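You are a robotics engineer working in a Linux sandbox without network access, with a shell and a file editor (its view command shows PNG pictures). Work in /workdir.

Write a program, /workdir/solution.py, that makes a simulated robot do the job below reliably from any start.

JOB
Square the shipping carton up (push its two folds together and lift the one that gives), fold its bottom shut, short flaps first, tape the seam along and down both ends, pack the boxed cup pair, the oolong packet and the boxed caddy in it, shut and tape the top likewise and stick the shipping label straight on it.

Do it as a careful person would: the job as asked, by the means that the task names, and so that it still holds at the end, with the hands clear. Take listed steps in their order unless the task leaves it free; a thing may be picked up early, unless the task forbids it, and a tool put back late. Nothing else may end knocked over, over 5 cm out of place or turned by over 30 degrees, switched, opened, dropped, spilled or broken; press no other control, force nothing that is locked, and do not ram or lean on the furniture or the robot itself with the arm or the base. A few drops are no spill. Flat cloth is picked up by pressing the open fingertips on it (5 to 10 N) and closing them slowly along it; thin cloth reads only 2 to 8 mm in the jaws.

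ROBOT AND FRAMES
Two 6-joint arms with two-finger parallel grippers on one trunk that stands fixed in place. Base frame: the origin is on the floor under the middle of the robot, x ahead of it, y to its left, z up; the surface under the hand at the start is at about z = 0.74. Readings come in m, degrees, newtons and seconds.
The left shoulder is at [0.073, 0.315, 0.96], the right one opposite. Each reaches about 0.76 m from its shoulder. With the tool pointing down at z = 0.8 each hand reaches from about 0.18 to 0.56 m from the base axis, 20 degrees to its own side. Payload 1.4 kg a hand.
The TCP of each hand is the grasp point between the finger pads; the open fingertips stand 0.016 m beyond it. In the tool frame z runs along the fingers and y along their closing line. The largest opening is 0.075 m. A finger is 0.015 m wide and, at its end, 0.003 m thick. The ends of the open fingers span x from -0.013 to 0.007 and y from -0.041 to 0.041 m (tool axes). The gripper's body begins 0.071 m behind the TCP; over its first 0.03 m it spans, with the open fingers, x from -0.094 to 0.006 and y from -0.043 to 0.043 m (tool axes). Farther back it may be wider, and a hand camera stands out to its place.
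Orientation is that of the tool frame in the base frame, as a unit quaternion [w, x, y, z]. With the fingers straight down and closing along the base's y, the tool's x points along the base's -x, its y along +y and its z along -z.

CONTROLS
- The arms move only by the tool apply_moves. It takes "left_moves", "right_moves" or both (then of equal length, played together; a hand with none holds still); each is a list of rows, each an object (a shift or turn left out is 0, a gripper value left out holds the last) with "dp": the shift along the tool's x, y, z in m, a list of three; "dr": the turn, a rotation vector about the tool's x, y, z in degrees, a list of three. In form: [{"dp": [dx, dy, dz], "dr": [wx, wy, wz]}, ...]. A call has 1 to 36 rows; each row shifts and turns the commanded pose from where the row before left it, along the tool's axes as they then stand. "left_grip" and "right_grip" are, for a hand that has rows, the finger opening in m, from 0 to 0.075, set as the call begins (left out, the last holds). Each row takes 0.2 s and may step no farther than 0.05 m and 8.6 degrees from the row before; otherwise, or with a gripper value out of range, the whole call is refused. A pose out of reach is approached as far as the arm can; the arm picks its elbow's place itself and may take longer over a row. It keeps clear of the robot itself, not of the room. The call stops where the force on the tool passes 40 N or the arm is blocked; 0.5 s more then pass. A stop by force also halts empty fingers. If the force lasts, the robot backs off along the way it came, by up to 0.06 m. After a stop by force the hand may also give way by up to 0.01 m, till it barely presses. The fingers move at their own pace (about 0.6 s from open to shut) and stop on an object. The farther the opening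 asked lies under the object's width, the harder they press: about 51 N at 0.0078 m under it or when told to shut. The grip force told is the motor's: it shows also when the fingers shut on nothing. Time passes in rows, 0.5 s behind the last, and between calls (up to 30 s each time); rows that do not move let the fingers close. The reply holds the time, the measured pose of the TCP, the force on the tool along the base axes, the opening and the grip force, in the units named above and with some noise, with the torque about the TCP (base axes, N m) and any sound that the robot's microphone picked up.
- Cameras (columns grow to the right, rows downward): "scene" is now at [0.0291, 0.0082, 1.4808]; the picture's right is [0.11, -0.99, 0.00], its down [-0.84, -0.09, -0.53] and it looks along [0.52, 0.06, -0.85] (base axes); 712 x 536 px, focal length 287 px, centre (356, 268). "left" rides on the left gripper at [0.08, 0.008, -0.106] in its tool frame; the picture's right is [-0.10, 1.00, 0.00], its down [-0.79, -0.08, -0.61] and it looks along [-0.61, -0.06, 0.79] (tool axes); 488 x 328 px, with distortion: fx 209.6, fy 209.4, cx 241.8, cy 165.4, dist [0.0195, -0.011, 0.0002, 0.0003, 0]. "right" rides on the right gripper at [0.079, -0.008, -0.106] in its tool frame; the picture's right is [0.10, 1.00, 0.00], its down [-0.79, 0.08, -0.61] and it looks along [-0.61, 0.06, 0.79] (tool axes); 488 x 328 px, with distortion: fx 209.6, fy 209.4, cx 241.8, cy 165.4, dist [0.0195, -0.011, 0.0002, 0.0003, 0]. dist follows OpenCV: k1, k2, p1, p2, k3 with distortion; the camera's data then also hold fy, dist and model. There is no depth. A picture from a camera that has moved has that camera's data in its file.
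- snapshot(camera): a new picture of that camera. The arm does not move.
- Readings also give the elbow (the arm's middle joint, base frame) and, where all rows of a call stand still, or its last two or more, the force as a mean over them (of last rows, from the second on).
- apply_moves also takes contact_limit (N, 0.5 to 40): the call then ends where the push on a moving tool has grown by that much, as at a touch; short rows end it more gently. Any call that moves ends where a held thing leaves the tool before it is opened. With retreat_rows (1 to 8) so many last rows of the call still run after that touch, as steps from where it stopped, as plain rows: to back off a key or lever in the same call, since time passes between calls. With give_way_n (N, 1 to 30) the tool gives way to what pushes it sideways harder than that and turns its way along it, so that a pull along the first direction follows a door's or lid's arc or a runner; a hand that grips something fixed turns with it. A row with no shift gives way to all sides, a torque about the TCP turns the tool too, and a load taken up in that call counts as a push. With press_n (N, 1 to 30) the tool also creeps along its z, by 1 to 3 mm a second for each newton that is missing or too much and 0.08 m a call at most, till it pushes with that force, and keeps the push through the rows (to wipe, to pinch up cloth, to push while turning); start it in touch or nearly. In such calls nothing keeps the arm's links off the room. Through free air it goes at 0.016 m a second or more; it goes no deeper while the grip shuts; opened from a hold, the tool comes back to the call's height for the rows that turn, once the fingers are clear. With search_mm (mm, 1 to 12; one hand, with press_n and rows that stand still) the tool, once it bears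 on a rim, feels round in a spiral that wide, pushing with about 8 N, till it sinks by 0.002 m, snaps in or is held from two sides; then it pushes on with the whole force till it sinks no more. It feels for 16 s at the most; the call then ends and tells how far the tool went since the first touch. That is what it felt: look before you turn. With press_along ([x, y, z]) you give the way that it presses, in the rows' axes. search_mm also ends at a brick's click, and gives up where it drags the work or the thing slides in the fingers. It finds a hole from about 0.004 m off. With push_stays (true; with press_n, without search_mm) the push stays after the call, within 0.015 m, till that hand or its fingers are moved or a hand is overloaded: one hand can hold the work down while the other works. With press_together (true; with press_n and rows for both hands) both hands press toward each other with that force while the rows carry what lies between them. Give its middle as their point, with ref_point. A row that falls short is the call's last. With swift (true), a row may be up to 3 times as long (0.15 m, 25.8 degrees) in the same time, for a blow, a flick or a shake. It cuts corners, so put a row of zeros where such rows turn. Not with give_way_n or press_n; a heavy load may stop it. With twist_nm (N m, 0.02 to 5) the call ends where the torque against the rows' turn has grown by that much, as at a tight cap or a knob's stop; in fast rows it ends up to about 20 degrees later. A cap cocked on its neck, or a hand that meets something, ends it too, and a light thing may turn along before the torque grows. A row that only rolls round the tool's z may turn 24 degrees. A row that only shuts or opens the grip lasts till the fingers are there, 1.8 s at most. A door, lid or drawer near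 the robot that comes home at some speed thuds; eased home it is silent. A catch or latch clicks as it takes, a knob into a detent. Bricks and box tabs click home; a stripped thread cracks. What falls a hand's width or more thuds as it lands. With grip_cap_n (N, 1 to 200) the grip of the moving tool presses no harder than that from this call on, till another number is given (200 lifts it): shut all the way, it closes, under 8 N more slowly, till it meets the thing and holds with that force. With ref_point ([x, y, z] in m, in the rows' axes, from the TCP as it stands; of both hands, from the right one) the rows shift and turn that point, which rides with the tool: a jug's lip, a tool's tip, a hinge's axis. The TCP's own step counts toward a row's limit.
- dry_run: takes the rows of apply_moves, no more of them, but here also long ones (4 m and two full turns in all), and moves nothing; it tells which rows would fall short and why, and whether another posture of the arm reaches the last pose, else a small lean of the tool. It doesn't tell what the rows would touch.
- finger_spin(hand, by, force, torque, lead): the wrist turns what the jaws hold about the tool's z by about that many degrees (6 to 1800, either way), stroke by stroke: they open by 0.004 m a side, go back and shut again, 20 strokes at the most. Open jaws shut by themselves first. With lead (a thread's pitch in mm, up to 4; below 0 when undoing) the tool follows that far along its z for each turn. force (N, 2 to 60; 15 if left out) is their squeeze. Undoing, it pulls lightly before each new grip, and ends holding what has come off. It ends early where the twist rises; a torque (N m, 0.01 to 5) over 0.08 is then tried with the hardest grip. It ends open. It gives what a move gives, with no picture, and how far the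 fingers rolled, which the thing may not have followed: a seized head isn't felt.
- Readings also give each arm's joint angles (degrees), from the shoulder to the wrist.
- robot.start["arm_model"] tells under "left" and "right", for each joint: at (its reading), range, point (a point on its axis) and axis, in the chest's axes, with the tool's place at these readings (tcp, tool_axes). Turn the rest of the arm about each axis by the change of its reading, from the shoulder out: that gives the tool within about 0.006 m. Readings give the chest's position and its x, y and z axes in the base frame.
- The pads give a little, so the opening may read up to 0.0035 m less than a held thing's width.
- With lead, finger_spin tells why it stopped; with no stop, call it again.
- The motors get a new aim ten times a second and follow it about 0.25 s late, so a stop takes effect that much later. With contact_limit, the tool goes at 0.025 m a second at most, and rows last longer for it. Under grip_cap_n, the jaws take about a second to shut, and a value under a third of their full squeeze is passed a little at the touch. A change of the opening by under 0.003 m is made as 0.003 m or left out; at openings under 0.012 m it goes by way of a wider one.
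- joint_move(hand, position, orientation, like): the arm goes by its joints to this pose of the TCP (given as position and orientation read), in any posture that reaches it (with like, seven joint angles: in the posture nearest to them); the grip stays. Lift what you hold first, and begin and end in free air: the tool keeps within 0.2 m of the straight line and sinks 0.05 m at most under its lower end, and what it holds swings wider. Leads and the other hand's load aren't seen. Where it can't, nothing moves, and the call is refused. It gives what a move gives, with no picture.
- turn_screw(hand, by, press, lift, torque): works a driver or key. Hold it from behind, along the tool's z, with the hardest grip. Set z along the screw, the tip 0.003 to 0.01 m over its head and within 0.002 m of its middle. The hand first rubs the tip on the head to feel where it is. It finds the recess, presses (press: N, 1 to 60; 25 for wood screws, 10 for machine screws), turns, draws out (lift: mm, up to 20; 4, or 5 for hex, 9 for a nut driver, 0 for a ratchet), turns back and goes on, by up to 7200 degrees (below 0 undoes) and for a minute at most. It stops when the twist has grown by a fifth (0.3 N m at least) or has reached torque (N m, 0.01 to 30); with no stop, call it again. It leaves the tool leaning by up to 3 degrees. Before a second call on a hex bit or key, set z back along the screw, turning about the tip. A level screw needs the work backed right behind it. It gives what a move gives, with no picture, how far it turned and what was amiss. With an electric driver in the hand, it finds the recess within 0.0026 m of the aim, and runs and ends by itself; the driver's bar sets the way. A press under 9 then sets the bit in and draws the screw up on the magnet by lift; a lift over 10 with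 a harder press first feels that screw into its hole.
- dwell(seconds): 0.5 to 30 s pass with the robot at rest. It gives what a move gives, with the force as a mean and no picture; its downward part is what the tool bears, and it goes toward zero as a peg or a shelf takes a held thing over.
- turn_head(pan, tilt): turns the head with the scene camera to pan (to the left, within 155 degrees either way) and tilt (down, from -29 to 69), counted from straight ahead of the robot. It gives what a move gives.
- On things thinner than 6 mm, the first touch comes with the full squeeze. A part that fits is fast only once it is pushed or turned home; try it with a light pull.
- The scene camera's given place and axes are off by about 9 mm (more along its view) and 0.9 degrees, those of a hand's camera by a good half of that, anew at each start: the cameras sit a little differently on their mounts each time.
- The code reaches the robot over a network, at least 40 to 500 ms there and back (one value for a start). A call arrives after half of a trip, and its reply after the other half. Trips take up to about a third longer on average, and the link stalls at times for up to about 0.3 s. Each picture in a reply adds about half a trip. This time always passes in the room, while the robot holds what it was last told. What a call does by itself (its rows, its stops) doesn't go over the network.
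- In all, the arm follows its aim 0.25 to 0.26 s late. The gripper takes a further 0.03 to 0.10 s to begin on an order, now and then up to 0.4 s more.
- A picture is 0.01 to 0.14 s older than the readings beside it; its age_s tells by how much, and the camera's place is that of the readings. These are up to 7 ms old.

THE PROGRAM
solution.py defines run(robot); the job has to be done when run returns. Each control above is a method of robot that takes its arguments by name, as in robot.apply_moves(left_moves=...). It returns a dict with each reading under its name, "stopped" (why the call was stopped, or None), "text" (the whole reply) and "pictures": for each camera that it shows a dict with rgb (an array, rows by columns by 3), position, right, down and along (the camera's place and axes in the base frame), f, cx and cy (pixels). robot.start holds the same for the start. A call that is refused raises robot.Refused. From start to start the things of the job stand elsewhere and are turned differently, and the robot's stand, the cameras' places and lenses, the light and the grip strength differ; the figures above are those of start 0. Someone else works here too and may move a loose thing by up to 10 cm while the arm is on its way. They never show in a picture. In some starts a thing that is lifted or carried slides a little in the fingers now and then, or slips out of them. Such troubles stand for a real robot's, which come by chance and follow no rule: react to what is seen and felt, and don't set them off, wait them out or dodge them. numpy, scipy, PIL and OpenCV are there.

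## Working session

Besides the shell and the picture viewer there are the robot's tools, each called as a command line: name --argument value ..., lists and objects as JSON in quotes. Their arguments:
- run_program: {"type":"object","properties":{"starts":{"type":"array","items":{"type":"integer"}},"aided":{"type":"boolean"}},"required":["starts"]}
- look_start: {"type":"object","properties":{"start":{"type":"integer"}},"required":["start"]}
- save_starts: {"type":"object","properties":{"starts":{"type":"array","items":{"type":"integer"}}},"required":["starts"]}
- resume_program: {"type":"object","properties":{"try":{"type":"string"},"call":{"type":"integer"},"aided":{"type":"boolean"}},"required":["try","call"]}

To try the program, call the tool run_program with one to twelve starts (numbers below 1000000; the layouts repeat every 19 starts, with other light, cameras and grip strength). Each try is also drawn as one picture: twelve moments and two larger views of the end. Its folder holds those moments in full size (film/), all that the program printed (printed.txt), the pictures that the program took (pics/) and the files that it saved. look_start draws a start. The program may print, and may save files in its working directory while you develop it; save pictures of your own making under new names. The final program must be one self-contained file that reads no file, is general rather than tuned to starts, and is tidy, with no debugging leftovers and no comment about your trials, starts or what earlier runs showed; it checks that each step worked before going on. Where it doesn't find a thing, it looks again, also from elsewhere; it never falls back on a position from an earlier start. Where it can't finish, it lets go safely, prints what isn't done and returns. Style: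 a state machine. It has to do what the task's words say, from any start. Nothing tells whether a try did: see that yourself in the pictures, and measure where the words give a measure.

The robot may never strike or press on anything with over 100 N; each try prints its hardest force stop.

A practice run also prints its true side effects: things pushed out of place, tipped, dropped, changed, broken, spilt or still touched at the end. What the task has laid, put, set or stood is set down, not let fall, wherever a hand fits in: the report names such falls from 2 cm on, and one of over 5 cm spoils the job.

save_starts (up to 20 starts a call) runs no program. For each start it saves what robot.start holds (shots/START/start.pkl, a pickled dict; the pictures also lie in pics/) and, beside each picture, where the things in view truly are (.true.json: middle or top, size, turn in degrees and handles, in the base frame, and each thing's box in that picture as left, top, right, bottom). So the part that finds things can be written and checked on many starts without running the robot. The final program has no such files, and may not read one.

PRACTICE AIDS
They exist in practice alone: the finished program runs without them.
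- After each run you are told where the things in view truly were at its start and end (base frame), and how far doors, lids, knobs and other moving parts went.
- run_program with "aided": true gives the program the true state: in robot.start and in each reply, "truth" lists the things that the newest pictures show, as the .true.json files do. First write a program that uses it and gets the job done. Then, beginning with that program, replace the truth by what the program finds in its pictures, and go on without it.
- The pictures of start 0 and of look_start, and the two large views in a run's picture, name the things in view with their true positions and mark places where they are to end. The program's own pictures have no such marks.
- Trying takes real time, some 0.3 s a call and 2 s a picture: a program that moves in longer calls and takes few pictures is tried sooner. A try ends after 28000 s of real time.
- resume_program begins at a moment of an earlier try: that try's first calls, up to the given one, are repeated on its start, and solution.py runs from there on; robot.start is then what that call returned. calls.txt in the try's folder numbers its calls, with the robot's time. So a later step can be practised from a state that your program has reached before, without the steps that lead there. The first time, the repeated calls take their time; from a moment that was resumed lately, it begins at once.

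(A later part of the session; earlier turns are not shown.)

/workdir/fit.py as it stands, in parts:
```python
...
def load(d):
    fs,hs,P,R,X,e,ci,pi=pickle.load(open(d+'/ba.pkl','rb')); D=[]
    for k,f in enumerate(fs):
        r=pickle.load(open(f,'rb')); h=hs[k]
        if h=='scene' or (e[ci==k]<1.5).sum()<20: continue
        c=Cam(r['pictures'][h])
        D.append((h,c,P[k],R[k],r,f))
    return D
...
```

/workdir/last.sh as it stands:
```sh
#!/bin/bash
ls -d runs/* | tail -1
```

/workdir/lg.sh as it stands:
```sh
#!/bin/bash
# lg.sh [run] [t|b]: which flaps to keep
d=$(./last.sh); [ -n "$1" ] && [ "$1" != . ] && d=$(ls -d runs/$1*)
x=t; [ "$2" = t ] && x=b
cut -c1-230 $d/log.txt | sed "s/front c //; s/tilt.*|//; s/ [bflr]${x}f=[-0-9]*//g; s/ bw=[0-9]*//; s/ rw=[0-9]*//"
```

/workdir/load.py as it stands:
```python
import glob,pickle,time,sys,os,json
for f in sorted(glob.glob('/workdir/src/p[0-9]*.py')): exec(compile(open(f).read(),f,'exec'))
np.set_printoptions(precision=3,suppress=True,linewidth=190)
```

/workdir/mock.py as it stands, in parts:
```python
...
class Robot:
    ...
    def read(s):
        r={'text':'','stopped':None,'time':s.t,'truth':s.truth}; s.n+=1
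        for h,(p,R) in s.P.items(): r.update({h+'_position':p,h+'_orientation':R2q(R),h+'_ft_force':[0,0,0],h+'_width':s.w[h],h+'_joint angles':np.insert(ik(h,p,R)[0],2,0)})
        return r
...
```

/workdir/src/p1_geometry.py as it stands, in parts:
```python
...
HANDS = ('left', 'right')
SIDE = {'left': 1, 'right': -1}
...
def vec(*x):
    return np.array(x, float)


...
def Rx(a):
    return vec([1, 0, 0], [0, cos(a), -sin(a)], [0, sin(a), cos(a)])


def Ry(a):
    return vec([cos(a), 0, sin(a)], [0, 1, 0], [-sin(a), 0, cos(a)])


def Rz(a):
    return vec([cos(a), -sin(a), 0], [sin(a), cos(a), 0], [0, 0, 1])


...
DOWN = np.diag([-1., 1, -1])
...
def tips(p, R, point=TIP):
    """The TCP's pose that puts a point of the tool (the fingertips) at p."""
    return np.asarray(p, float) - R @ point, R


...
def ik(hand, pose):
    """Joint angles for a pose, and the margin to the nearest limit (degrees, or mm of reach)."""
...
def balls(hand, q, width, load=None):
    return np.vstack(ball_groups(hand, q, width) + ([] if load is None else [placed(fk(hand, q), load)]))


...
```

View /workdir/tmp/a.png

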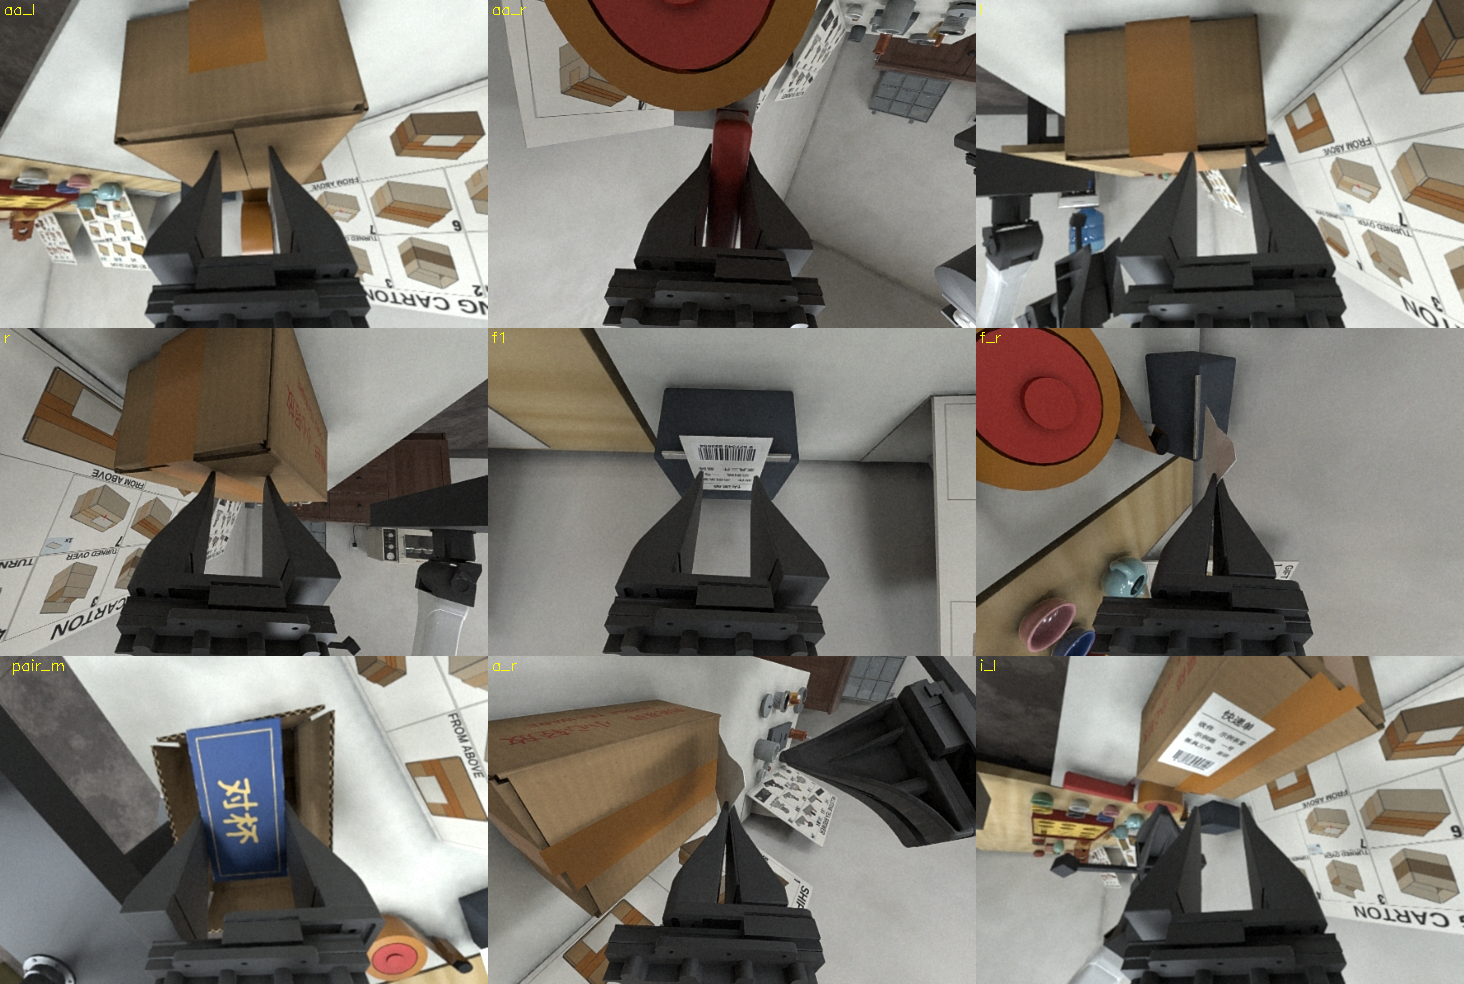

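```bash
cd /workdir; cat > t.py <<'EOF'
exec(open('/workdir/load.py').read())
def spin(h,c,a,s,t,p0): sg=SIDE[h]; return tips(c+(0,sg*.1035,0),Ry(-t)@Rx(-sg*s)@DOWN@Rz(-sg*(p0+a)))
def rigid(h,c,a,s,t,p0): sg=SIDE[h]; return tips(c+(0,sg*.1035,0),Ry(a)@Ry(-t)@Rx(-sg*s)@DOWN@Rz(-sg*p0))
def ev(f,z0,z1,*k):
    m=99;lo=9
    for x,y in((.35,.05),(.44,.05),(.39,-.04),(.39,.13)):
        for z,a in((z0,0),(.9,0),(.9,45),(.9,90),(z1,90)):
            for h in HANDS:
                q,mm=ik(h,f(h,vec(x,y,z),a,*k)); m=min(m,mm); B=balls(h,q,0); lo=min(lo,(B[:,2]-B[:,3]).min())
    return round(m,1),round(lo,3)
print('e10',ev(spin,.8125,.857,72,35,20))
for name,f,ts in(('spin',spin,(20,35,50)),('rigid',rigid,(30,45,60,75,90))):
  for z0,z1 in((.8125,.857),(.847,.8125),(.8125,.805)):
    o=[(ev(f,z0,z1,s,t,p),s,t,p) for s in(55,60,66,72,78) for t in ts for p in range(-90,60,15)]
    o=sorted([k for k in o if k[0][0]>4],key=lambda k:-k[0][1])
    print(name,z0,z1,[(float(k[0][0]),float(k[0][1]),*k[1:]) for k in o[:3]+[k for k in o if k[1]>=72][:3]])
EOF
python3 t.py
```

```text
e10 (np.float64(-25.9), np.float64(0.789))
spin 0.8125 0.857 [(10.1, 0.807, 55, 20, -15), (4.8, 0.803, 55, 50, -90), (5.3, 0.801, 55, 35, -90), (12.0, 0.757, 72, 20, -30), (10.1, 0.75, 72, 35, -15), (12.1, 0.747, 72, 20, -45)]
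spin 0.847 0.8125 [(22.5, 0.809, 55, 20, -75), (30.6, 0.809, 55, 20, -60), (21.0, 0.809, 55, 35, -60), (4.7, 0.778, 72, 20, -60), (10.1, 0.772, 72, 35, -45), (12.1, 0.77, 72, 20, -45)]
spin 0.8125 0.805 [(7.0, 0.799, 55, 20, -90), (22.5, 0.791, 55, 20, -75), (30.6, 0.79, 55, 20, -45), (12.0, 0.751, 72, 20, -30), (12.1, 0.747, 72, 20, -45), (10.1, 0.747, 72, 35, -15)]
rigid 0.8125 0.857 []
rigid 0.847 0.8125 []
rigid 0.8125 0.805 []
```

```bash
cd /workdir; ./lg.sh 014 | sed 's/ [a-z][bt]f=[-0-9]*//g' | cut -c1-120 | head -64; ./lg.sh 015 | cut -c1-130| tail -12
```

```text
   CARTON None [0.451, 0.109, 0.742] yaw -90.0  lw=2
t3.6 l [0.4443 0.2323 0.7804] e [-4  1 -1] [ 0.1  0.5 -0.1] F [0.3 0.2 0.7] w 0.0
t3.6 r [ 0.4441 -0.1541  0.7798] e [-4  0 -2] [-0.4  0.3 -0.1] F [0.1 0.5 1.6] w 0.0
t8.9 l [0.4501 0.2218 0.7543] e [2 0 0] [-0.3 -0.4  0.2] F [2.9 2.4 0.1] w 0.0
t8.9 r [ 0.4528 -0.1447  0.7641] e [ 5 -1  2] [-0.1 -1.1 -0. ] F [ 0.9 -1.2  0.3] w 0.0
t10.2 l [0.4487 0.2177 0.7547] e [ 1 -4  0] [-0.8 -0.2 -0.2] F [ 0.8  6.4 -1.2] w 0.0
t10.2 r [ 0.4522 -0.1411  0.764 ] e [4 3 2] [ 0.1 -1.1 -0. ] F [ 0.1 -5.6  1.1] w 0.0
t11.8 r [ 0.4453 -0.1417  0.7666] e [ -3   2 -10] [-0.1  0.9 -0. ] F [ 1.  -4.8 -1.8] w 0.0
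t13.5 l [0.4484 0.2144 0.7554] e [ 0 -7  1] [-1.1 -0.2 -0.3] F [ 1.9 13.6 -0.4] w 0.0
t13.5 r [ 0.4456 -0.1391  0.7709] e [-2  5 -6] [0.2 0.9 0.1] F [  1.  -12.4  -0.1] w 0.0
   CARTON None [0.448, 0.108, 0.742] yaw -91.0  lw=4
t15.2 l [0.4478 0.2123 0.7557] e [ 0 -9  1] [-1.4 -0.1 -0.5] F [ 2.9 21.1 -0.7] w 0.0
t15.2 r [ 0.4446 -0.1371  0.772 ] e [-3  7 -5] [0.6 1.  0.3] F [  1.7 -20.1  -1.1] w 0.0
   CARTON None [0.448, 0.108, 0.742] yaw -92.0  lw=4
t16.2 l [0.4482 0.2145 0.7556] e [ 0 -7  1] [-1.1 -0.2 -0.3] F [ 3.8 12.3 -0.4] w 0.0
t16.2 r [ 0.444  -0.1389  0.7733] e [ -4   2 -12] [0.2 1.3 0.1] F [  0.4 -12.2  -0.9] w 0.0
   CARTON t12 [0.448, 0.108, 0.742] yaw -92.0  lw=4
t17.5 l [0.4481 0.2149 0.7552] e [ 0 -7  1] [-1.1 -0.2 -0.3] F [ 1.9 12.3  0.3] w 0.0
t17.5 r [ 0.4472 -0.1362  0.7939] e [ -1  -1 -10] [0.2 0.5 0.2] F [ -1.1 -12.    0.3] w 0.0
   CARTON t20 [0.449, 0.108, 0.742] yaw -91.0  lw=13
t19.0 l [0.4482 0.2158 0.755 ] e [ 0 -6  1] [-1.  -0.3 -0.2] F [ 1.2  8.1 -1. ] w 0.0
t19.0 r [ 0.4479 -0.1282  0.8159] e [  0  -4 -10] [-0.6  0.4  0. ] F [-1. -8.  0.] w 0.0
   CARTON t30 [0.449, 0.108, 0.742] yaw -91.0  lw=23
t20.7 l [0.4484 0.2169 0.7547] e [ 0 -5  0] [-0.8 -0.3 -0.1] F [ 0.6  5.7 -1.1] w 0.0
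t20.7 r [ 0.449  -0.1076  0.8502] e [ 1 -5 -6] [-0.6  0.6 -0.3] F [-0.6 -7.3  2.4] w 0.0
   CARTON t45 [0.449, 0.108, 0.742] yaw -91.0  lw=40
t22.4 l [0.4491 0.2178 0.7545] e [ 1 -4  0] [-0.6 -0.5 -0. ] F [ 2.7  4.9 -1.5] w 0.0
t22.4 r [ 0.4497 -0.0767  0.8775] e [ 2 -4 -1] [ 0.1  0.6 -0.4] F [-0.6 -5.2  3.2] w 0.0
   CARTON t60 [0.449, 0.108, 0.742] yaw -91.0  lw=58
t23.9 l [0.4536 0.2025 0.7551] e [ 6 11  1] [ 0.4 -1.   0.3] F [1.9 8.  0.7] w 0.0
t23.9 r [ 0.4488 -0.0626  0.8842] e [ 1 -2 -1] [ 0.1  0.5 -0.3] F [-0.4 -2.6  2.4] w 0.035
   CARTON t75 [0.451, 0.094, 0.742] yaw -92.0  lw=77
  >> stopped in row 4 (left hand): the force on the tool passed its limit at 40 N (the readings are from after the stop)
t25.1 l [0.4558 0.194  0.7545] e [0 0 0] [0. 0. 0.] F [-0.3  0.2 -0.6] w 0.0
t25.1 r [ 0.4505 -0.0582  0.8871] e [0 0 0] [0. 0. 0.] F [ 0.2 -1.3 -0.3] w 0.035
   CARTON t90 [0.452, 0.081, 0.743] yaw -93.0  lw=85
  >> stopped in row 7 (left hand): the force on the tool passed its limit at 40 N (the readings are from after the stop)
t27.0 l [0.4603 0.1713 0.7556] e [0 0 0] [0. 0. 0.] F [ 0.3 -0.7  0.6] w 0.0
t27.0 r [ 0.4523 -0.0378  0.8836] e [0 0 0] [0. 0. 0.] F [ 0.1 -1.3  1. ] w 0.035
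   CARTON t112 [0.454, 0.055, 0.742] yaw -93.0  lw=104
MARK a 27.0
t28.6 l [0.4594 0.1945 0.7622] e [-1  3 -5] [-0.   0.5  0.2] F [ 0.1  0.4 -1.8] w 0.0
t28.6 r [ 0.4499 -0.0097  0.873 ] e [ 2  4 -2] [ 1.1 -0.4  0.2] F [-3.8 -0.6  5.9] w 0.0353
   CARTON None [0.454, 0.055, 0.742] yaw -93.0  lw=116
t31.5 l [0.302  0.4059 0.9015] e [2 6 1] [ 0.3 -0.3 -0.2] F [2.5 0.1 0.4] w 0.0
t33.3 r [0.4522 0.0125 0.8629] e [4 6 0] [ 1.6 -1.2  0.1] F [-3.6 -1.2  3.6] w 0.0353
   CARTON o130 [0.454, 0.055, 0.742] yaw -93.0  lw=127
t35.2 r [ 0.4492 -0.0096  0.872 ] e [ 1  3 -4] [ 0.6 -0.1  0.2] F [3.5 1.9 2. ] w 0.035
   CARTON None [0.453, 0.048, 0.742] yaw -92.0  lw=120
t38.3 r [0.4593 0.0386 0.8491] e [11  0 25] [ 2.5 -1.8 -0.7] F [-4.7 -6.4 11.1] w 0.0353
   CARTON o150 [0.457, 0.065, 0.742] yaw -91.0  lw=135
t41.5 r [ 0.4491 -0.0085  0.8728] e [ 1  4 -4] [1.  0.  0.4] F [2.8 2.2 1.4] w 0.035
   CARTON None [0.454, 0.051, 0.742] yaw -90.0  lw=119
t46.6 r [ 0.4497 -0.1827  0.8592] e [ 2 -1 -4] [-0.8 -0.1  0.3] F [-0.1 -1.1  0.8] w 0.035
   CARTON r150 [0.454, 0.051, 0.742] yaw -90.0 
   CARTON None [0.454, 0.051, 0.742] yaw -90.0 
MARK b 46.6
    shipping carton {'centre': [0.358, 0.029, 0.859], 'size': [0.2, 0.096, 0.004], 'yaw': -92.0, 'tilt': 90, 'foot_top_z': [0.811,
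    shipping carton inside {'top': [0.43, 0.027, 0.901], 'size': [0.188, 0.128], 'yaw': -92.0}
    shipping carton right wall {'centre': [0.426, -0.08, 0.859], 'axis': [0.0, 0.0, 1.0], 'pivot': [0.357, -0.071, 0.859], 'now': 
    shipping carton left wall {'centre': [0.434, 0.124, 0.859], 'axis': [0.0, 0.0, 1.0], 'pivot': [0.503, 0.115, 0.859], 'now': 86
    shipping carton left bottom flap {'centre': [0.434, 0.124, 0.939], 'handles': [[0.456, 0.122, 0.966]], 'axis': [0.99, -0.1, 0.
    shipping carton right bottom flap {'centre': [0.426, -0.079, 0.939], 'handles': [[0.404, -0.077, 0.966]], 'axis': [-0.99, 0.1,
    shipping carton left top flap {'centre': [0.434, 0.123, 0.779], 'handles': [[0.434, 0.123, 0.752]], 'axis': [-0.99, 0.1, 0.0],
    shipping carton back wall {'centre': [0.501, 0.015, 0.859], 'axis': [0.0, 0.0, 1.0], 'pivot': [0.496, -0.085, 0.859], 'now': 9
    shipping carton front bottom flap {'centre': [0.358, 0.029, 0.943], 'handles': [[0.36, 0.062, 0.97]], 'axis': [0.03, 1.0, 0.0]
    shipping carton front top flap {'centre': [0.358, 0.029, 0.775], 'handles': [[0.358, 0.029, 0.748]], 'axis': [-0.03, -1.0, 0.0
    shipping carton back top flap {'centre': [0.501, 0.015, 0.775], 'handles': [[0.501, 0.015, 0.748]], 'axis': [0.03, 1.0, 0.0], 
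MARK b 68.0
```

```bash
cd /workdir; ls; ls src; wc -l src/*.py lib1.py lib2.py; cat build.sh
```

```text
__pycache__
build.sh
cal1.py
cal2.py
cal3.py
cal4.py
cap.py
e1.py
e10.py
e11.py
e12.py
e13.py
e14.py
e15.py
e16.py
e17.py
e18.py
e19.py
e2.py
e20.py
e21.py
e22.py
e23.py
e24.py
e25.py
e26.py
e27.py
e28.py
e29.py
e3.py
e30.py
e31.py
e32.py
e33.py
e34.py
e35.py
e36.py
e37.py
e38.py
e4.py
e5.py
e6.py
e7.py
e8.py
e9.py
fit.py
fit2.py
grid.py
hc.py
kin.py
last.sh
lg.sh
lib0.py
lib1.py
lib2.py
load.py
mk.sh
mock.py
mock2.py
pics
rect.py
replay.py
runs
sfm.py
shots
show.sh
solution.py
src
start0
t.py
tmp
p1_geometry.py
p2_arms.py
p3_calib.py
x_carve.py
x_collect.py
  240 src/p1_geometry.py
  219 src/p2_arms.py
  266 src/p3_calib.py
   15 src/x_carve.py
   19 src/x_collect.py
  126 lib1.py
  296 lib2.py
 1181 total
#!/bin/bash
# build.sh [extra files]
cd /workdir; cat src/p[0-9]*.py "$@" > solution.py; python3 -m py_compile solution.py
```

```bash
cd /workdir; cat src/p1_geometry.py
```

```text
"""Set up, pack, tape and label a shipping carton with two arms.

The program first calibrates arms and cameras against each other and maps the table.  A state
machine (class Job) then works through the steps; each state looks, acts, checks its result and
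names the next state.  Lengths are in m, angles in degrees, forces in N.  A pose is a pair
(position, rotation matrix) in the base frame.
"""
import contextlib
import itertools
import math
import re

import cv2
import numpy as np
from scipy import ndimage
from scipy.linalg import block_diag
from scipy.spatial.transform import Rotation

# ---------------------------------------------------------------- geometry

HANDS = ('left', 'right')
SIDE = {'left': 1, 'right': -1}
OTHER = {'left': 'right', 'right': 'left'}
TABLE = .74
EYE = np.eye(3)


class Setback(Exception):
    """A step did not work; the state machine looks again and decides how to go on."""


def vec(*x):
    return np.array(x, float)


def unit(v):
    return np.asarray(v, float) / np.linalg.norm(v)


def sin(a):
    return math.sin(math.radians(a))


def cos(a):
    return math.cos(math.radians(a))


def wrap(a, period=360):
    return (a + period / 2) % period - period / 2


def Rx(a):
    return vec([1, 0, 0], [0, cos(a), -sin(a)], [0, sin(a), cos(a)])


def Ry(a):
    return vec([cos(a), 0, sin(a)], [0, 1, 0], [-sin(a), 0, cos(a)])


def Rz(a):
    return vec([cos(a), -sin(a), 0], [sin(a), cos(a), 0], [0, 0, 1])


def rotvec(R):
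    return Rotation.from_matrix(R).as_rotvec(degrees=True)


def rotmat(v):
    return cv2.Rodrigues(np.radians(v))[0]


def heading(v):
    return math.degrees(math.atan2(v[1], v[0]))


def frame(x, y, yaw, z=0.):
    return vec(x, y, z), Rz(yaw)


def on(F, pose):
    """A pose given in the frame F, in the base frame."""
    return F[0] + F[1] @ pose[0], F[1] @ pose[1]


def inverse(F):
    return -F[1].T @ F[0], F[1].T


def shifted(pose, d):
    return pose[0] + d, pose[1]


def raised(pose, dz):
    return shifted(pose, vec(0, 0, dz))


def blend(a, b, n):
    """n even steps from pose a to pose b."""
    turn = rotvec(a[1].T @ b[1])
    return [(a[0] + (b[0] - a[0]) * k / n, a[1] @ rotmat(turn * k / n)) for k in range(1, n + 1)]


def steps(a, b, step, turn):
    angle = math.degrees(math.acos(min(1, max(-1, (np.trace(a[1].T @ b[1]) - 1) / 2))))
    return max(1, math.ceil(max(np.linalg.norm(b[0] - a[0]) / step, angle / turn)))


# ---------------------------------------------------------------- arm model

DOWN = np.diag([-1., 1, -1])
TIP = vec(-.003, 0, .016)
WRIST_TO_TCP = vec(.044, 0, .1663)
UPPER_ARM, FOREARM, WRIST_LINK = .264, vec(-.06, 0, .245), .074
LIMITS = vec([-148, 173], [-88, 118], [2, 175], [-88, 88], [2, 178], [-118, 118])
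STIFFNESS = vec(80, 80, 80, 10, 10, 10)        # N m per radian


def pointing(azimuth, tilt):
    """Fingers tilted from straight down toward an azimuth, with the camera on the lower side."""
    return Rz(azimuth) @ Ry(-tilt) @ DOWN


def tips(p, R, point=TIP):
    """The TCP's pose that puts a point of the tool (the fingertips) at p."""
    return np.asarray(p, float) - R @ point, R


def links(hand, q):
    """Frames of the upper arm, forearm, wrist link and tool."""
    s = SIDE[hand]
    R1 = Rz(-s * q[0])
    p1, R2 = vec(.06, .3 * s, .96) + .02 * R1[:, 0], R1 @ Ry(q[1])
    p2, R3 = p1 + UPPER_ARM * R2[:, 2], R2 @ Ry(q[2])
    p3, R4 = p2 + R3 @ FOREARM, R3 @ Ry(q[3])
    R = R4 @ Rx(-s * q[4]) @ Ry(q[5]) @ Rx(90 * s)
    return (p1, R2), (p2, R3), (p3, R4), (p3 + WRIST_LINK * R4[:, 2] + R @ WRIST_TO_TCP, R)


def fk(hand, q):
    return links(hand, q)[3]


def ik(hand, pose):
    """Joint angles for a pose, and the margin to the nearest limit (degrees, or mm of reach)."""
    s = SIDE[hand]
    w = pose[0] - pose[1] @ WRIST_TO_TCP - (.06, .3 * s, .96)
    azimuth = heading(w)
    M = Rz(-azimuth) @ pose[1] @ Rx(-90 * s)
    pitch = (heading((-s * M[2, 1], -s * M[0, 1])) + 60) % 360 - 60
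    r, z = math.hypot(w[0], w[1]) - .02 - WRIST_LINK * sin(pitch), w[2] - WRIST_LINK * cos(pitch)
    a, b, d = UPPER_ARM, math.hypot(*FOREARM), math.hypot(r, z)
    bend = math.degrees(math.acos(min(1, max(-1, (d * d - a * a - b * b) / (2 * a * b)))))
    q2 = heading((z, r)) - heading((a + b * cos(bend), b * sin(bend)))
    q3 = bend + heading((FOREARM[2], -FOREARM[0]))
    q = vec(-s * azimuth, q2, q3, pitch - q2 - q3, math.degrees(math.acos(min(1, max(-1, M[1, 1])))),
            heading((s * M[1, 2], -s * M[1, 0])))
    return q, min((q - LIMITS[:, 0]).min(), (LIMITS[:, 1] - q).min(), (a + b - d) * 1000)


def joint_axes(hand, q):
    """Directions of the six joint axes, a point on each, and the link frames."""
    L = upper, fore, wrist, tool = links(hand, q)
    s, centre = SIDE[hand], wrist[0] + WRIST_LINK * wrist[1][:, 2]
    axes = vec([0, 0, -s], upper[1][:, 1], fore[1][:, 1], wrist[1][:, 1], -s * wrist[1][:, 0], -s * tool[1][:, 2])
    return axes, vec([.06, .3 * s, .96], upper[0], fore[0], wrist[0], centre, centre), L


def torques(hand, q, force, point):
    """Joint torques of a force at a point of the tool."""
    axes, places, L = joint_axes(hand, q)
    return (np.cross(L[3][0] + L[3][1] @ point - places, force) * axes).sum(1)


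def reachable(hand, pose_of, units, need=6, span=8):
    """The pose nearest to pose_of(0, 0) that the arm reaches well."""
    best = None
    for i, j in sorted(itertools.product(range(-span, span + 1), repeat=2), key=lambda k: math.hypot(*k)):
        pose = pose_of(i * units[0], j * units[1])
        margin = ik(hand, pose)[1]
        if margin >= need:
            return pose
        if best is None or margin > best[0]:
            best = margin, pose
    return best[1]


# Balls (x, y, z, radius) that cover the links.
FINGER = vec(*[(x, y, z, r) for xs, y, z, r in (((.002, -.008), .001, .012, .004),
                                                ((0, -.016, -.032), .004, -.008, .006),
                                                ((-.002, -.027, -.052), .008, -.032, .01),
                                                ((-.004, -.04, -.075), .014, -.058, .014)) for x in xs])
PALM = vec(*[(x, y, -.082, .019) for x in (-.074, -.04, -.006) for y in (-.028, .028)], (-.044, 0, -.118, .034))
CAMERA_POST = vec((.02, .01, -.118, .012), (.05, .011, -.117, .011), (.088, .012, -.118, .02))
UPPER = vec(*[(0, 0, z, .046) for z in (.09, .15, .21, .264)])
FORE = vec(*[(-.06, 0, z, r) for z, r in ((.03, .042), (.1, .034), (.17, .032), (.245, .04))])
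WRIST = vec((0, 0, .03, .034), (0, 0, .074, .036), (-.056, 0, .07, .034))


def ball_groups(hand, q, width):
    """Balls that cover an arm and its hand, in convex groups."""
    upper, fore, wrist, tool = links(hand, q)
    finger = FINGER + (0, width / 2, 0, 0)
    return [placed(F, b) for F, b in ((upper, UPPER), (fore, FORE), (wrist, WRIST), (tool, PALM), (tool, finger),
                                      (tool, finger * (1, -1, 1, 1)), (tool, CAMERA_POST * (1, SIDE[hand], 1, 1)))]


def placed(F, spheres):
    out = spheres.copy()
    out[:, :3] = F[0] + spheres[:, :3] @ F[1].T
    return out


def balls(hand, q, width, load=None):
    return np.vstack(ball_groups(hand, q, width) + ([] if load is None else [placed(fk(hand, q), load)]))


def box(F, low, high):
    """An obstacle: the box between two corners given in the frame F."""
    low, high = vec(*low), vec(*high)
    return F[0] + F[1] @ (low + high) / 2, F[1], (high - low) / 2


def corners(obstacle):
    centre, axes, half = obstacle
    return centre + vec(*itertools.product((-1, 1), repeat=3)) * half @ axes.T


def gap(spheres, boxes):
    """Least distance between balls and boxes."""
    if not boxes:
        return 1.
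    centres, axes, halves = (np.array(x) for x in zip(*boxes))
    d = np.abs((spheres[None, :, :3] - centres[:, None]) @ axes) - halves[:, None]
    return (np.linalg.norm(np.maximum(d, 0), axis=2) + np.minimum(d.max(2), 0) - spheres[:, 3]).min()


def ball_gap(a, b):
    return (np.linalg.norm(a[:, None, :3] - b[None, :, :3], axis=2) - a[:, None, 3] - b[None, :, 3]).min()
```

```bash
cd /workdir; cat src/p2_arms.py
```

```text
# ---------------------------------------------------------------- arm control

BASE = frame(0, 0, 0)
BODY = [box(BASE, (-.2, -.56, .8), (.178, .56, .862)), box(BASE, (-.08, -.05, .8), (.04, .05, 1.6))]
SAG = vec(0, 1, 0, 1.6, 2, 0)                  # degrees that a link droops for each metre of lever
REST = vec(-35, -20, 120, 70, 90, 0)


class Arm:
    """What is known about one arm: where it is meant to be, and how it errs."""

    def __init__(self, name):
        self.name = name
        self.offset = np.zeros(6)              # true minus read joint angles
        self.backlash = vec(.17, .05, .05, .15, .15, .15)
        self.friction = vec(.35, 1.3, .95, .9, .85, .85)   # degrees that a joint trails its command
        self.lead = np.zeros(6)                # the way that each joint last turned, -1 to 1
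        self.trim = np.zeros(6)
        self.push = np.zeros(3)
        self.point = TIP                       # where on the tool the push acts
        self.load = None                       # balls that cover what the hand holds
        self.read = self.width = self.opening = self.aim = self.command = None

    def error(self, q):
        return self.offset - self.backlash * self.lead + SAG * torques(self.name, q, (0, 0, -1), (-.04, 0, -.13))

    @property
    def q(self):
        return self.read + self.error(self.read)

    @property
    def pose(self):
        return fk(self.name, self.q)

    def balls(self, q=None):
        return balls(self.name, self.q if q is None else q, max(self.width, self.opening), self.load)

    def rebase(self):
        """Go on from where the arm has come to rest."""
        self.aim, self.command, self.push = self.pose, fk(self.name, self.read), np.zeros(3)

    def command_for(self, q, before, push):
        """The pose to command so that the arm truly stands at q and pushes as asked."""
        self.lead += (np.sign(q - before) - self.lead) * np.minimum(1, abs(q - before) / .12)
        q = (q - self.error(q) + self.lead * self.friction + self.trim
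             + np.degrees(torques(self.name, q, push, self.point) / STIFFNESS))
        return fk(self.name, np.clip(q, LIMITS[:, 0] + .5, LIMITS[:, 1] - .5))


class Arms:
    """Moves both arms to true poses, with feed-forward for friction, backlash and pushes."""

    def __init__(self, robot):
        self.robot = robot
        self.arm = {h: Arm(h) for h in HANDS}
        self.heard, self.stopped, self.slipped = [], None, False
        self.note(robot.start)
        for arm in self.arm.values():
            arm.opening = arm.width
            arm.rebase()

    def __getitem__(self, hand):
        return self.arm[hand]

    def note(self, reply):
        for h, arm in self.arm.items():
            arm.read, arm.width = np.delete(reply[h + '_joint angles'], 2), reply[h + '_width']
        for sounds in re.findall(r'heard: (.*)', reply['text']):
            self.heard += re.findall(r'\w+', sounds)
        return reply

    def wait(self, seconds):
        self.note(self.robot.dwell(seconds=seconds))

    def play(self, paths, grip=None, push=None, hold=1, **options):
        """Run equally long lists of poses; pushes are ramped over them.  False if cut short."""
        count, push = len(next(iter(paths.values()))), push or {}
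        rows = {h: [self[h].command] for h in paths}
        before = {h: ik(h, self[h].aim)[0] for h in paths}
        for k in [*range(count)] + [count - 1] * hold:
            goal = {}
            for h, path in paths.items():
                arm, (q, margin) = self[h], ik(h, path[k])
                if margin < -4:
                    raise Setback(f'a pose is out of the {h} arm\'s reach')
                force = arm.push + (push.get(h, arm.push) - arm.push) * (k + 1) / count
                goal[h], before[h] = arm.command_for(q, before[h], force), q
            n = max(steps(rows[h][-1], goal[h], .049, 8.5) for h in paths)
            for h in paths:
                rows[h] += blend(rows[h][-1], goal[h], n)
        for h, path in paths.items():
            self[h].aim, self[h].push = path[-1], vec(*push.get(h, self[h].push))
            self[h].opening = (grip or {}).get(h, self[h].opening)
        if not options:
            rows = {h: rows.get(h, [self[h].command] * max(map(len, rows.values()))) for h in HANDS}
        for h, width in (grip or {}).items():
            options[h + '_grip'] = float(width)
        return self.send({h: r[1:] for h, r in rows.items()}, options)

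    def send(self, rows, options):
        self.stopped = None
        while left := len(next(iter(rows.values()))):
            size, call = math.ceil(left / math.ceil(left / 36)), dict(options)
            for h, path in rows.items():
                call[h + '_moves'] = [{'dp': (a[1].T @ (b[0] - a[0])).tolist(), 'dr': rotvec(a[1].T @ b[1]).tolist()}
                                      for a, b in zip([self[h].command] + path, path[:size])]
                self[h].command = path[size - 1]
            reply = self.note(self.robot.apply_moves(**call))
            if 'held thing' in (reply['stopped'] or ''):
                self.slipped = True
                k = min(size, int(re.search(r'in row (\d+)', reply['text']).group(1))) - 1
                here = {h: fk(h, self[h].read) for h in rows}
                n = max(steps(here[h], rows[h][k], .02, 5) for h in rows)
                for h in rows:
                    self[h].command, rows[h] = here[h], blend(here[h], rows[h][k], n) + rows[h][k + 1:]
            elif reply['stopped'] or 'out of reach' in reply['text']:
                self.stopped = reply['stopped'] or 'out of reach'
                for h in rows:
                    self[h].rebase()
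                return False
            else:
                rows = {h: path[size:] for h, path in rows.items()}
        return True

    def go(self, *waypoints, step=.012, turn=6, rows=1, **how):
        """Straight moves through waypoints, each a dict of poses by hand."""
        paths = {h: [self[h].aim] for h in waypoints[0]}
        for way in waypoints:
            n = max(rows, *(steps(paths[h][-1], way[h], step, turn) for h in paths))
            for h, path in paths.items():
                path += blend(path[-1], way[h], n)
        return self.play({h: path[1:] for h, path in paths.items()}, **how)

    def stay(self, rows=3, grip=None, push=None, **how):
        """Change the grip or the push on the spot."""
        return self.go({h: self[h].aim for h in {**(grip or {}), **(push or {})}}, rows=rows, grip=grip, push=push, **how)

    def settle(self, *hands):
        """Take out what the joints still lack of their aim."""
        for h in hands:
            arm = self[h]
            error = ik(h, arm.aim)[0] - arm.q
            error *= abs(error) > (.15, .35, .2, .3, .3, .3)
            arm.trim = np.clip(arm.trim + np.where(error * arm.lead > 0, 1, .5) * error, -1.5, 1.5)
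            arm.lead = np.where(error != 0, np.sign(error), arm.lead)
        self.go({h: self[h].aim for h in hands})

    def route(self, hand, goal, boxes, other, clearance=.018):
        """Joint angles along a free way to the goal (two trees grown toward each other), or None."""
        arm, rng = self[hand], np.random.default_rng(0)

        def room(spheres):
            return min(gap(spheres, boxes), gap(spheres[5:], BODY), ball_gap(spheres, other) - .01)

        start = ik(hand, arm.aim)[0]
        ends = [(arm.balls(q), room(arm.balls(q))) for q in (start, goal)]
        if ends[1][1] < -.02:
            return None

        def free(q):
            spheres = arm.balls(q)
            return room(spheres) >= min(clearance, *(g - .003 + .15 * abs(spheres - s).max() for s, g in ends))

        def line(a, b):
            return np.linspace(a, b, 2 + int(abs((b - a) * (2, 2, 1.5, 1, 1, .7)).max() / 3))[1:]

        def grow(tree, target):
            way = min(tree, key=lambda w: np.linalg.norm(w[-1] - target))
            points = line(way[-1], target)
            reached = list(itertools.takewhile(free, points))
            if reached:
                tree.append(way + [reached[-1]])
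            return len(reached) == len(points)

        trees, (p0, R0), (p1, R1) = [[[start]], [[goal]]], arm.aim, fk(hand, goal)
        targets = [goal] + [ik(hand, (p + d, R))[0] for d in vec((0, 0, .04), (0, 0, .09), (0, .06 * SIDE[hand], .05))
                            for p, R in ((p0, R0), (p1, R1))]
        for k in range(300):
            target = targets[k] if k < len(targets) else rng.normal((start + goal + REST) / 3, (25, 20, 20, 35, 30, 40))
            if all([grow(tree, np.clip(target, np.maximum(LIMITS[:, 0] + 1, (-45, -45, 0, -90, 0, -180)), LIMITS[:, 1] - 1)) for tree in trees]):
                way = trees[0][-1] + trees[1][-1][-2::-1]
                out = [start]
                while len(way) > 1:
                    far = next((i for i in range(len(way) - 1, 1, -1) if all(map(free, line(way[0], way[i])))), 1)
                    out, way = out + list(line(way[0], way[far])), way[far:]
                return out
        return None

    def travel(self, goals, boxes, grip=None):
        """Bring hands to poses through free air, together where that is safe."""
        for h, width in (grip or {}).items():
            self[h].opening = width
        q = {h: ik(h, pose)[0] for h, pose in goals.items()}
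        for order in itertools.permutations(goals):
            ways, at = {}, {h: self[h].q for h in HANDS}
            for h in order:
                ways[h] = self.route(h, q[h], boxes, self[OTHER[h]].balls(at[OTHER[h]]))
                at[h] = q[h]
            if None not in ways.values():
                break
        else:
            raise Setback('there is no free way for the arm')
        legs = [{h: way} for h, way in ways.items()]
        if len(legs) == 2:
            n = max(map(len, ways.values()))
            both = {h: way + way[-1:] * (n - len(way)) for h, way in ways.items()}
            gaps = [ball_gap(self['left'].balls(a), self['right'].balls(b)) for a, b in zip(both['left'], both['right'])]
            if min(gaps) >= min(.03, gaps[0], gaps[-1]):
                legs = [both]
        for leg in legs:
            for h in leg:
                self[h].trim = np.zeros(6)
            paths = {h: [fk(h, x) for x in way[1:-1][1::2] + way[-1:]] for h, way in leg.items()}
            if not self.play(paths, {h: w for h, w in (grip or {}).items() if h in leg}, {h: np.zeros(3) for h in leg}):
                raise Setback('the arm was stopped on its way: ' + self.stopped)

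    def park(self, boxes, hands=HANDS):
        self.travel({h: fk(h, REST) for h in hands}, boxes)
```

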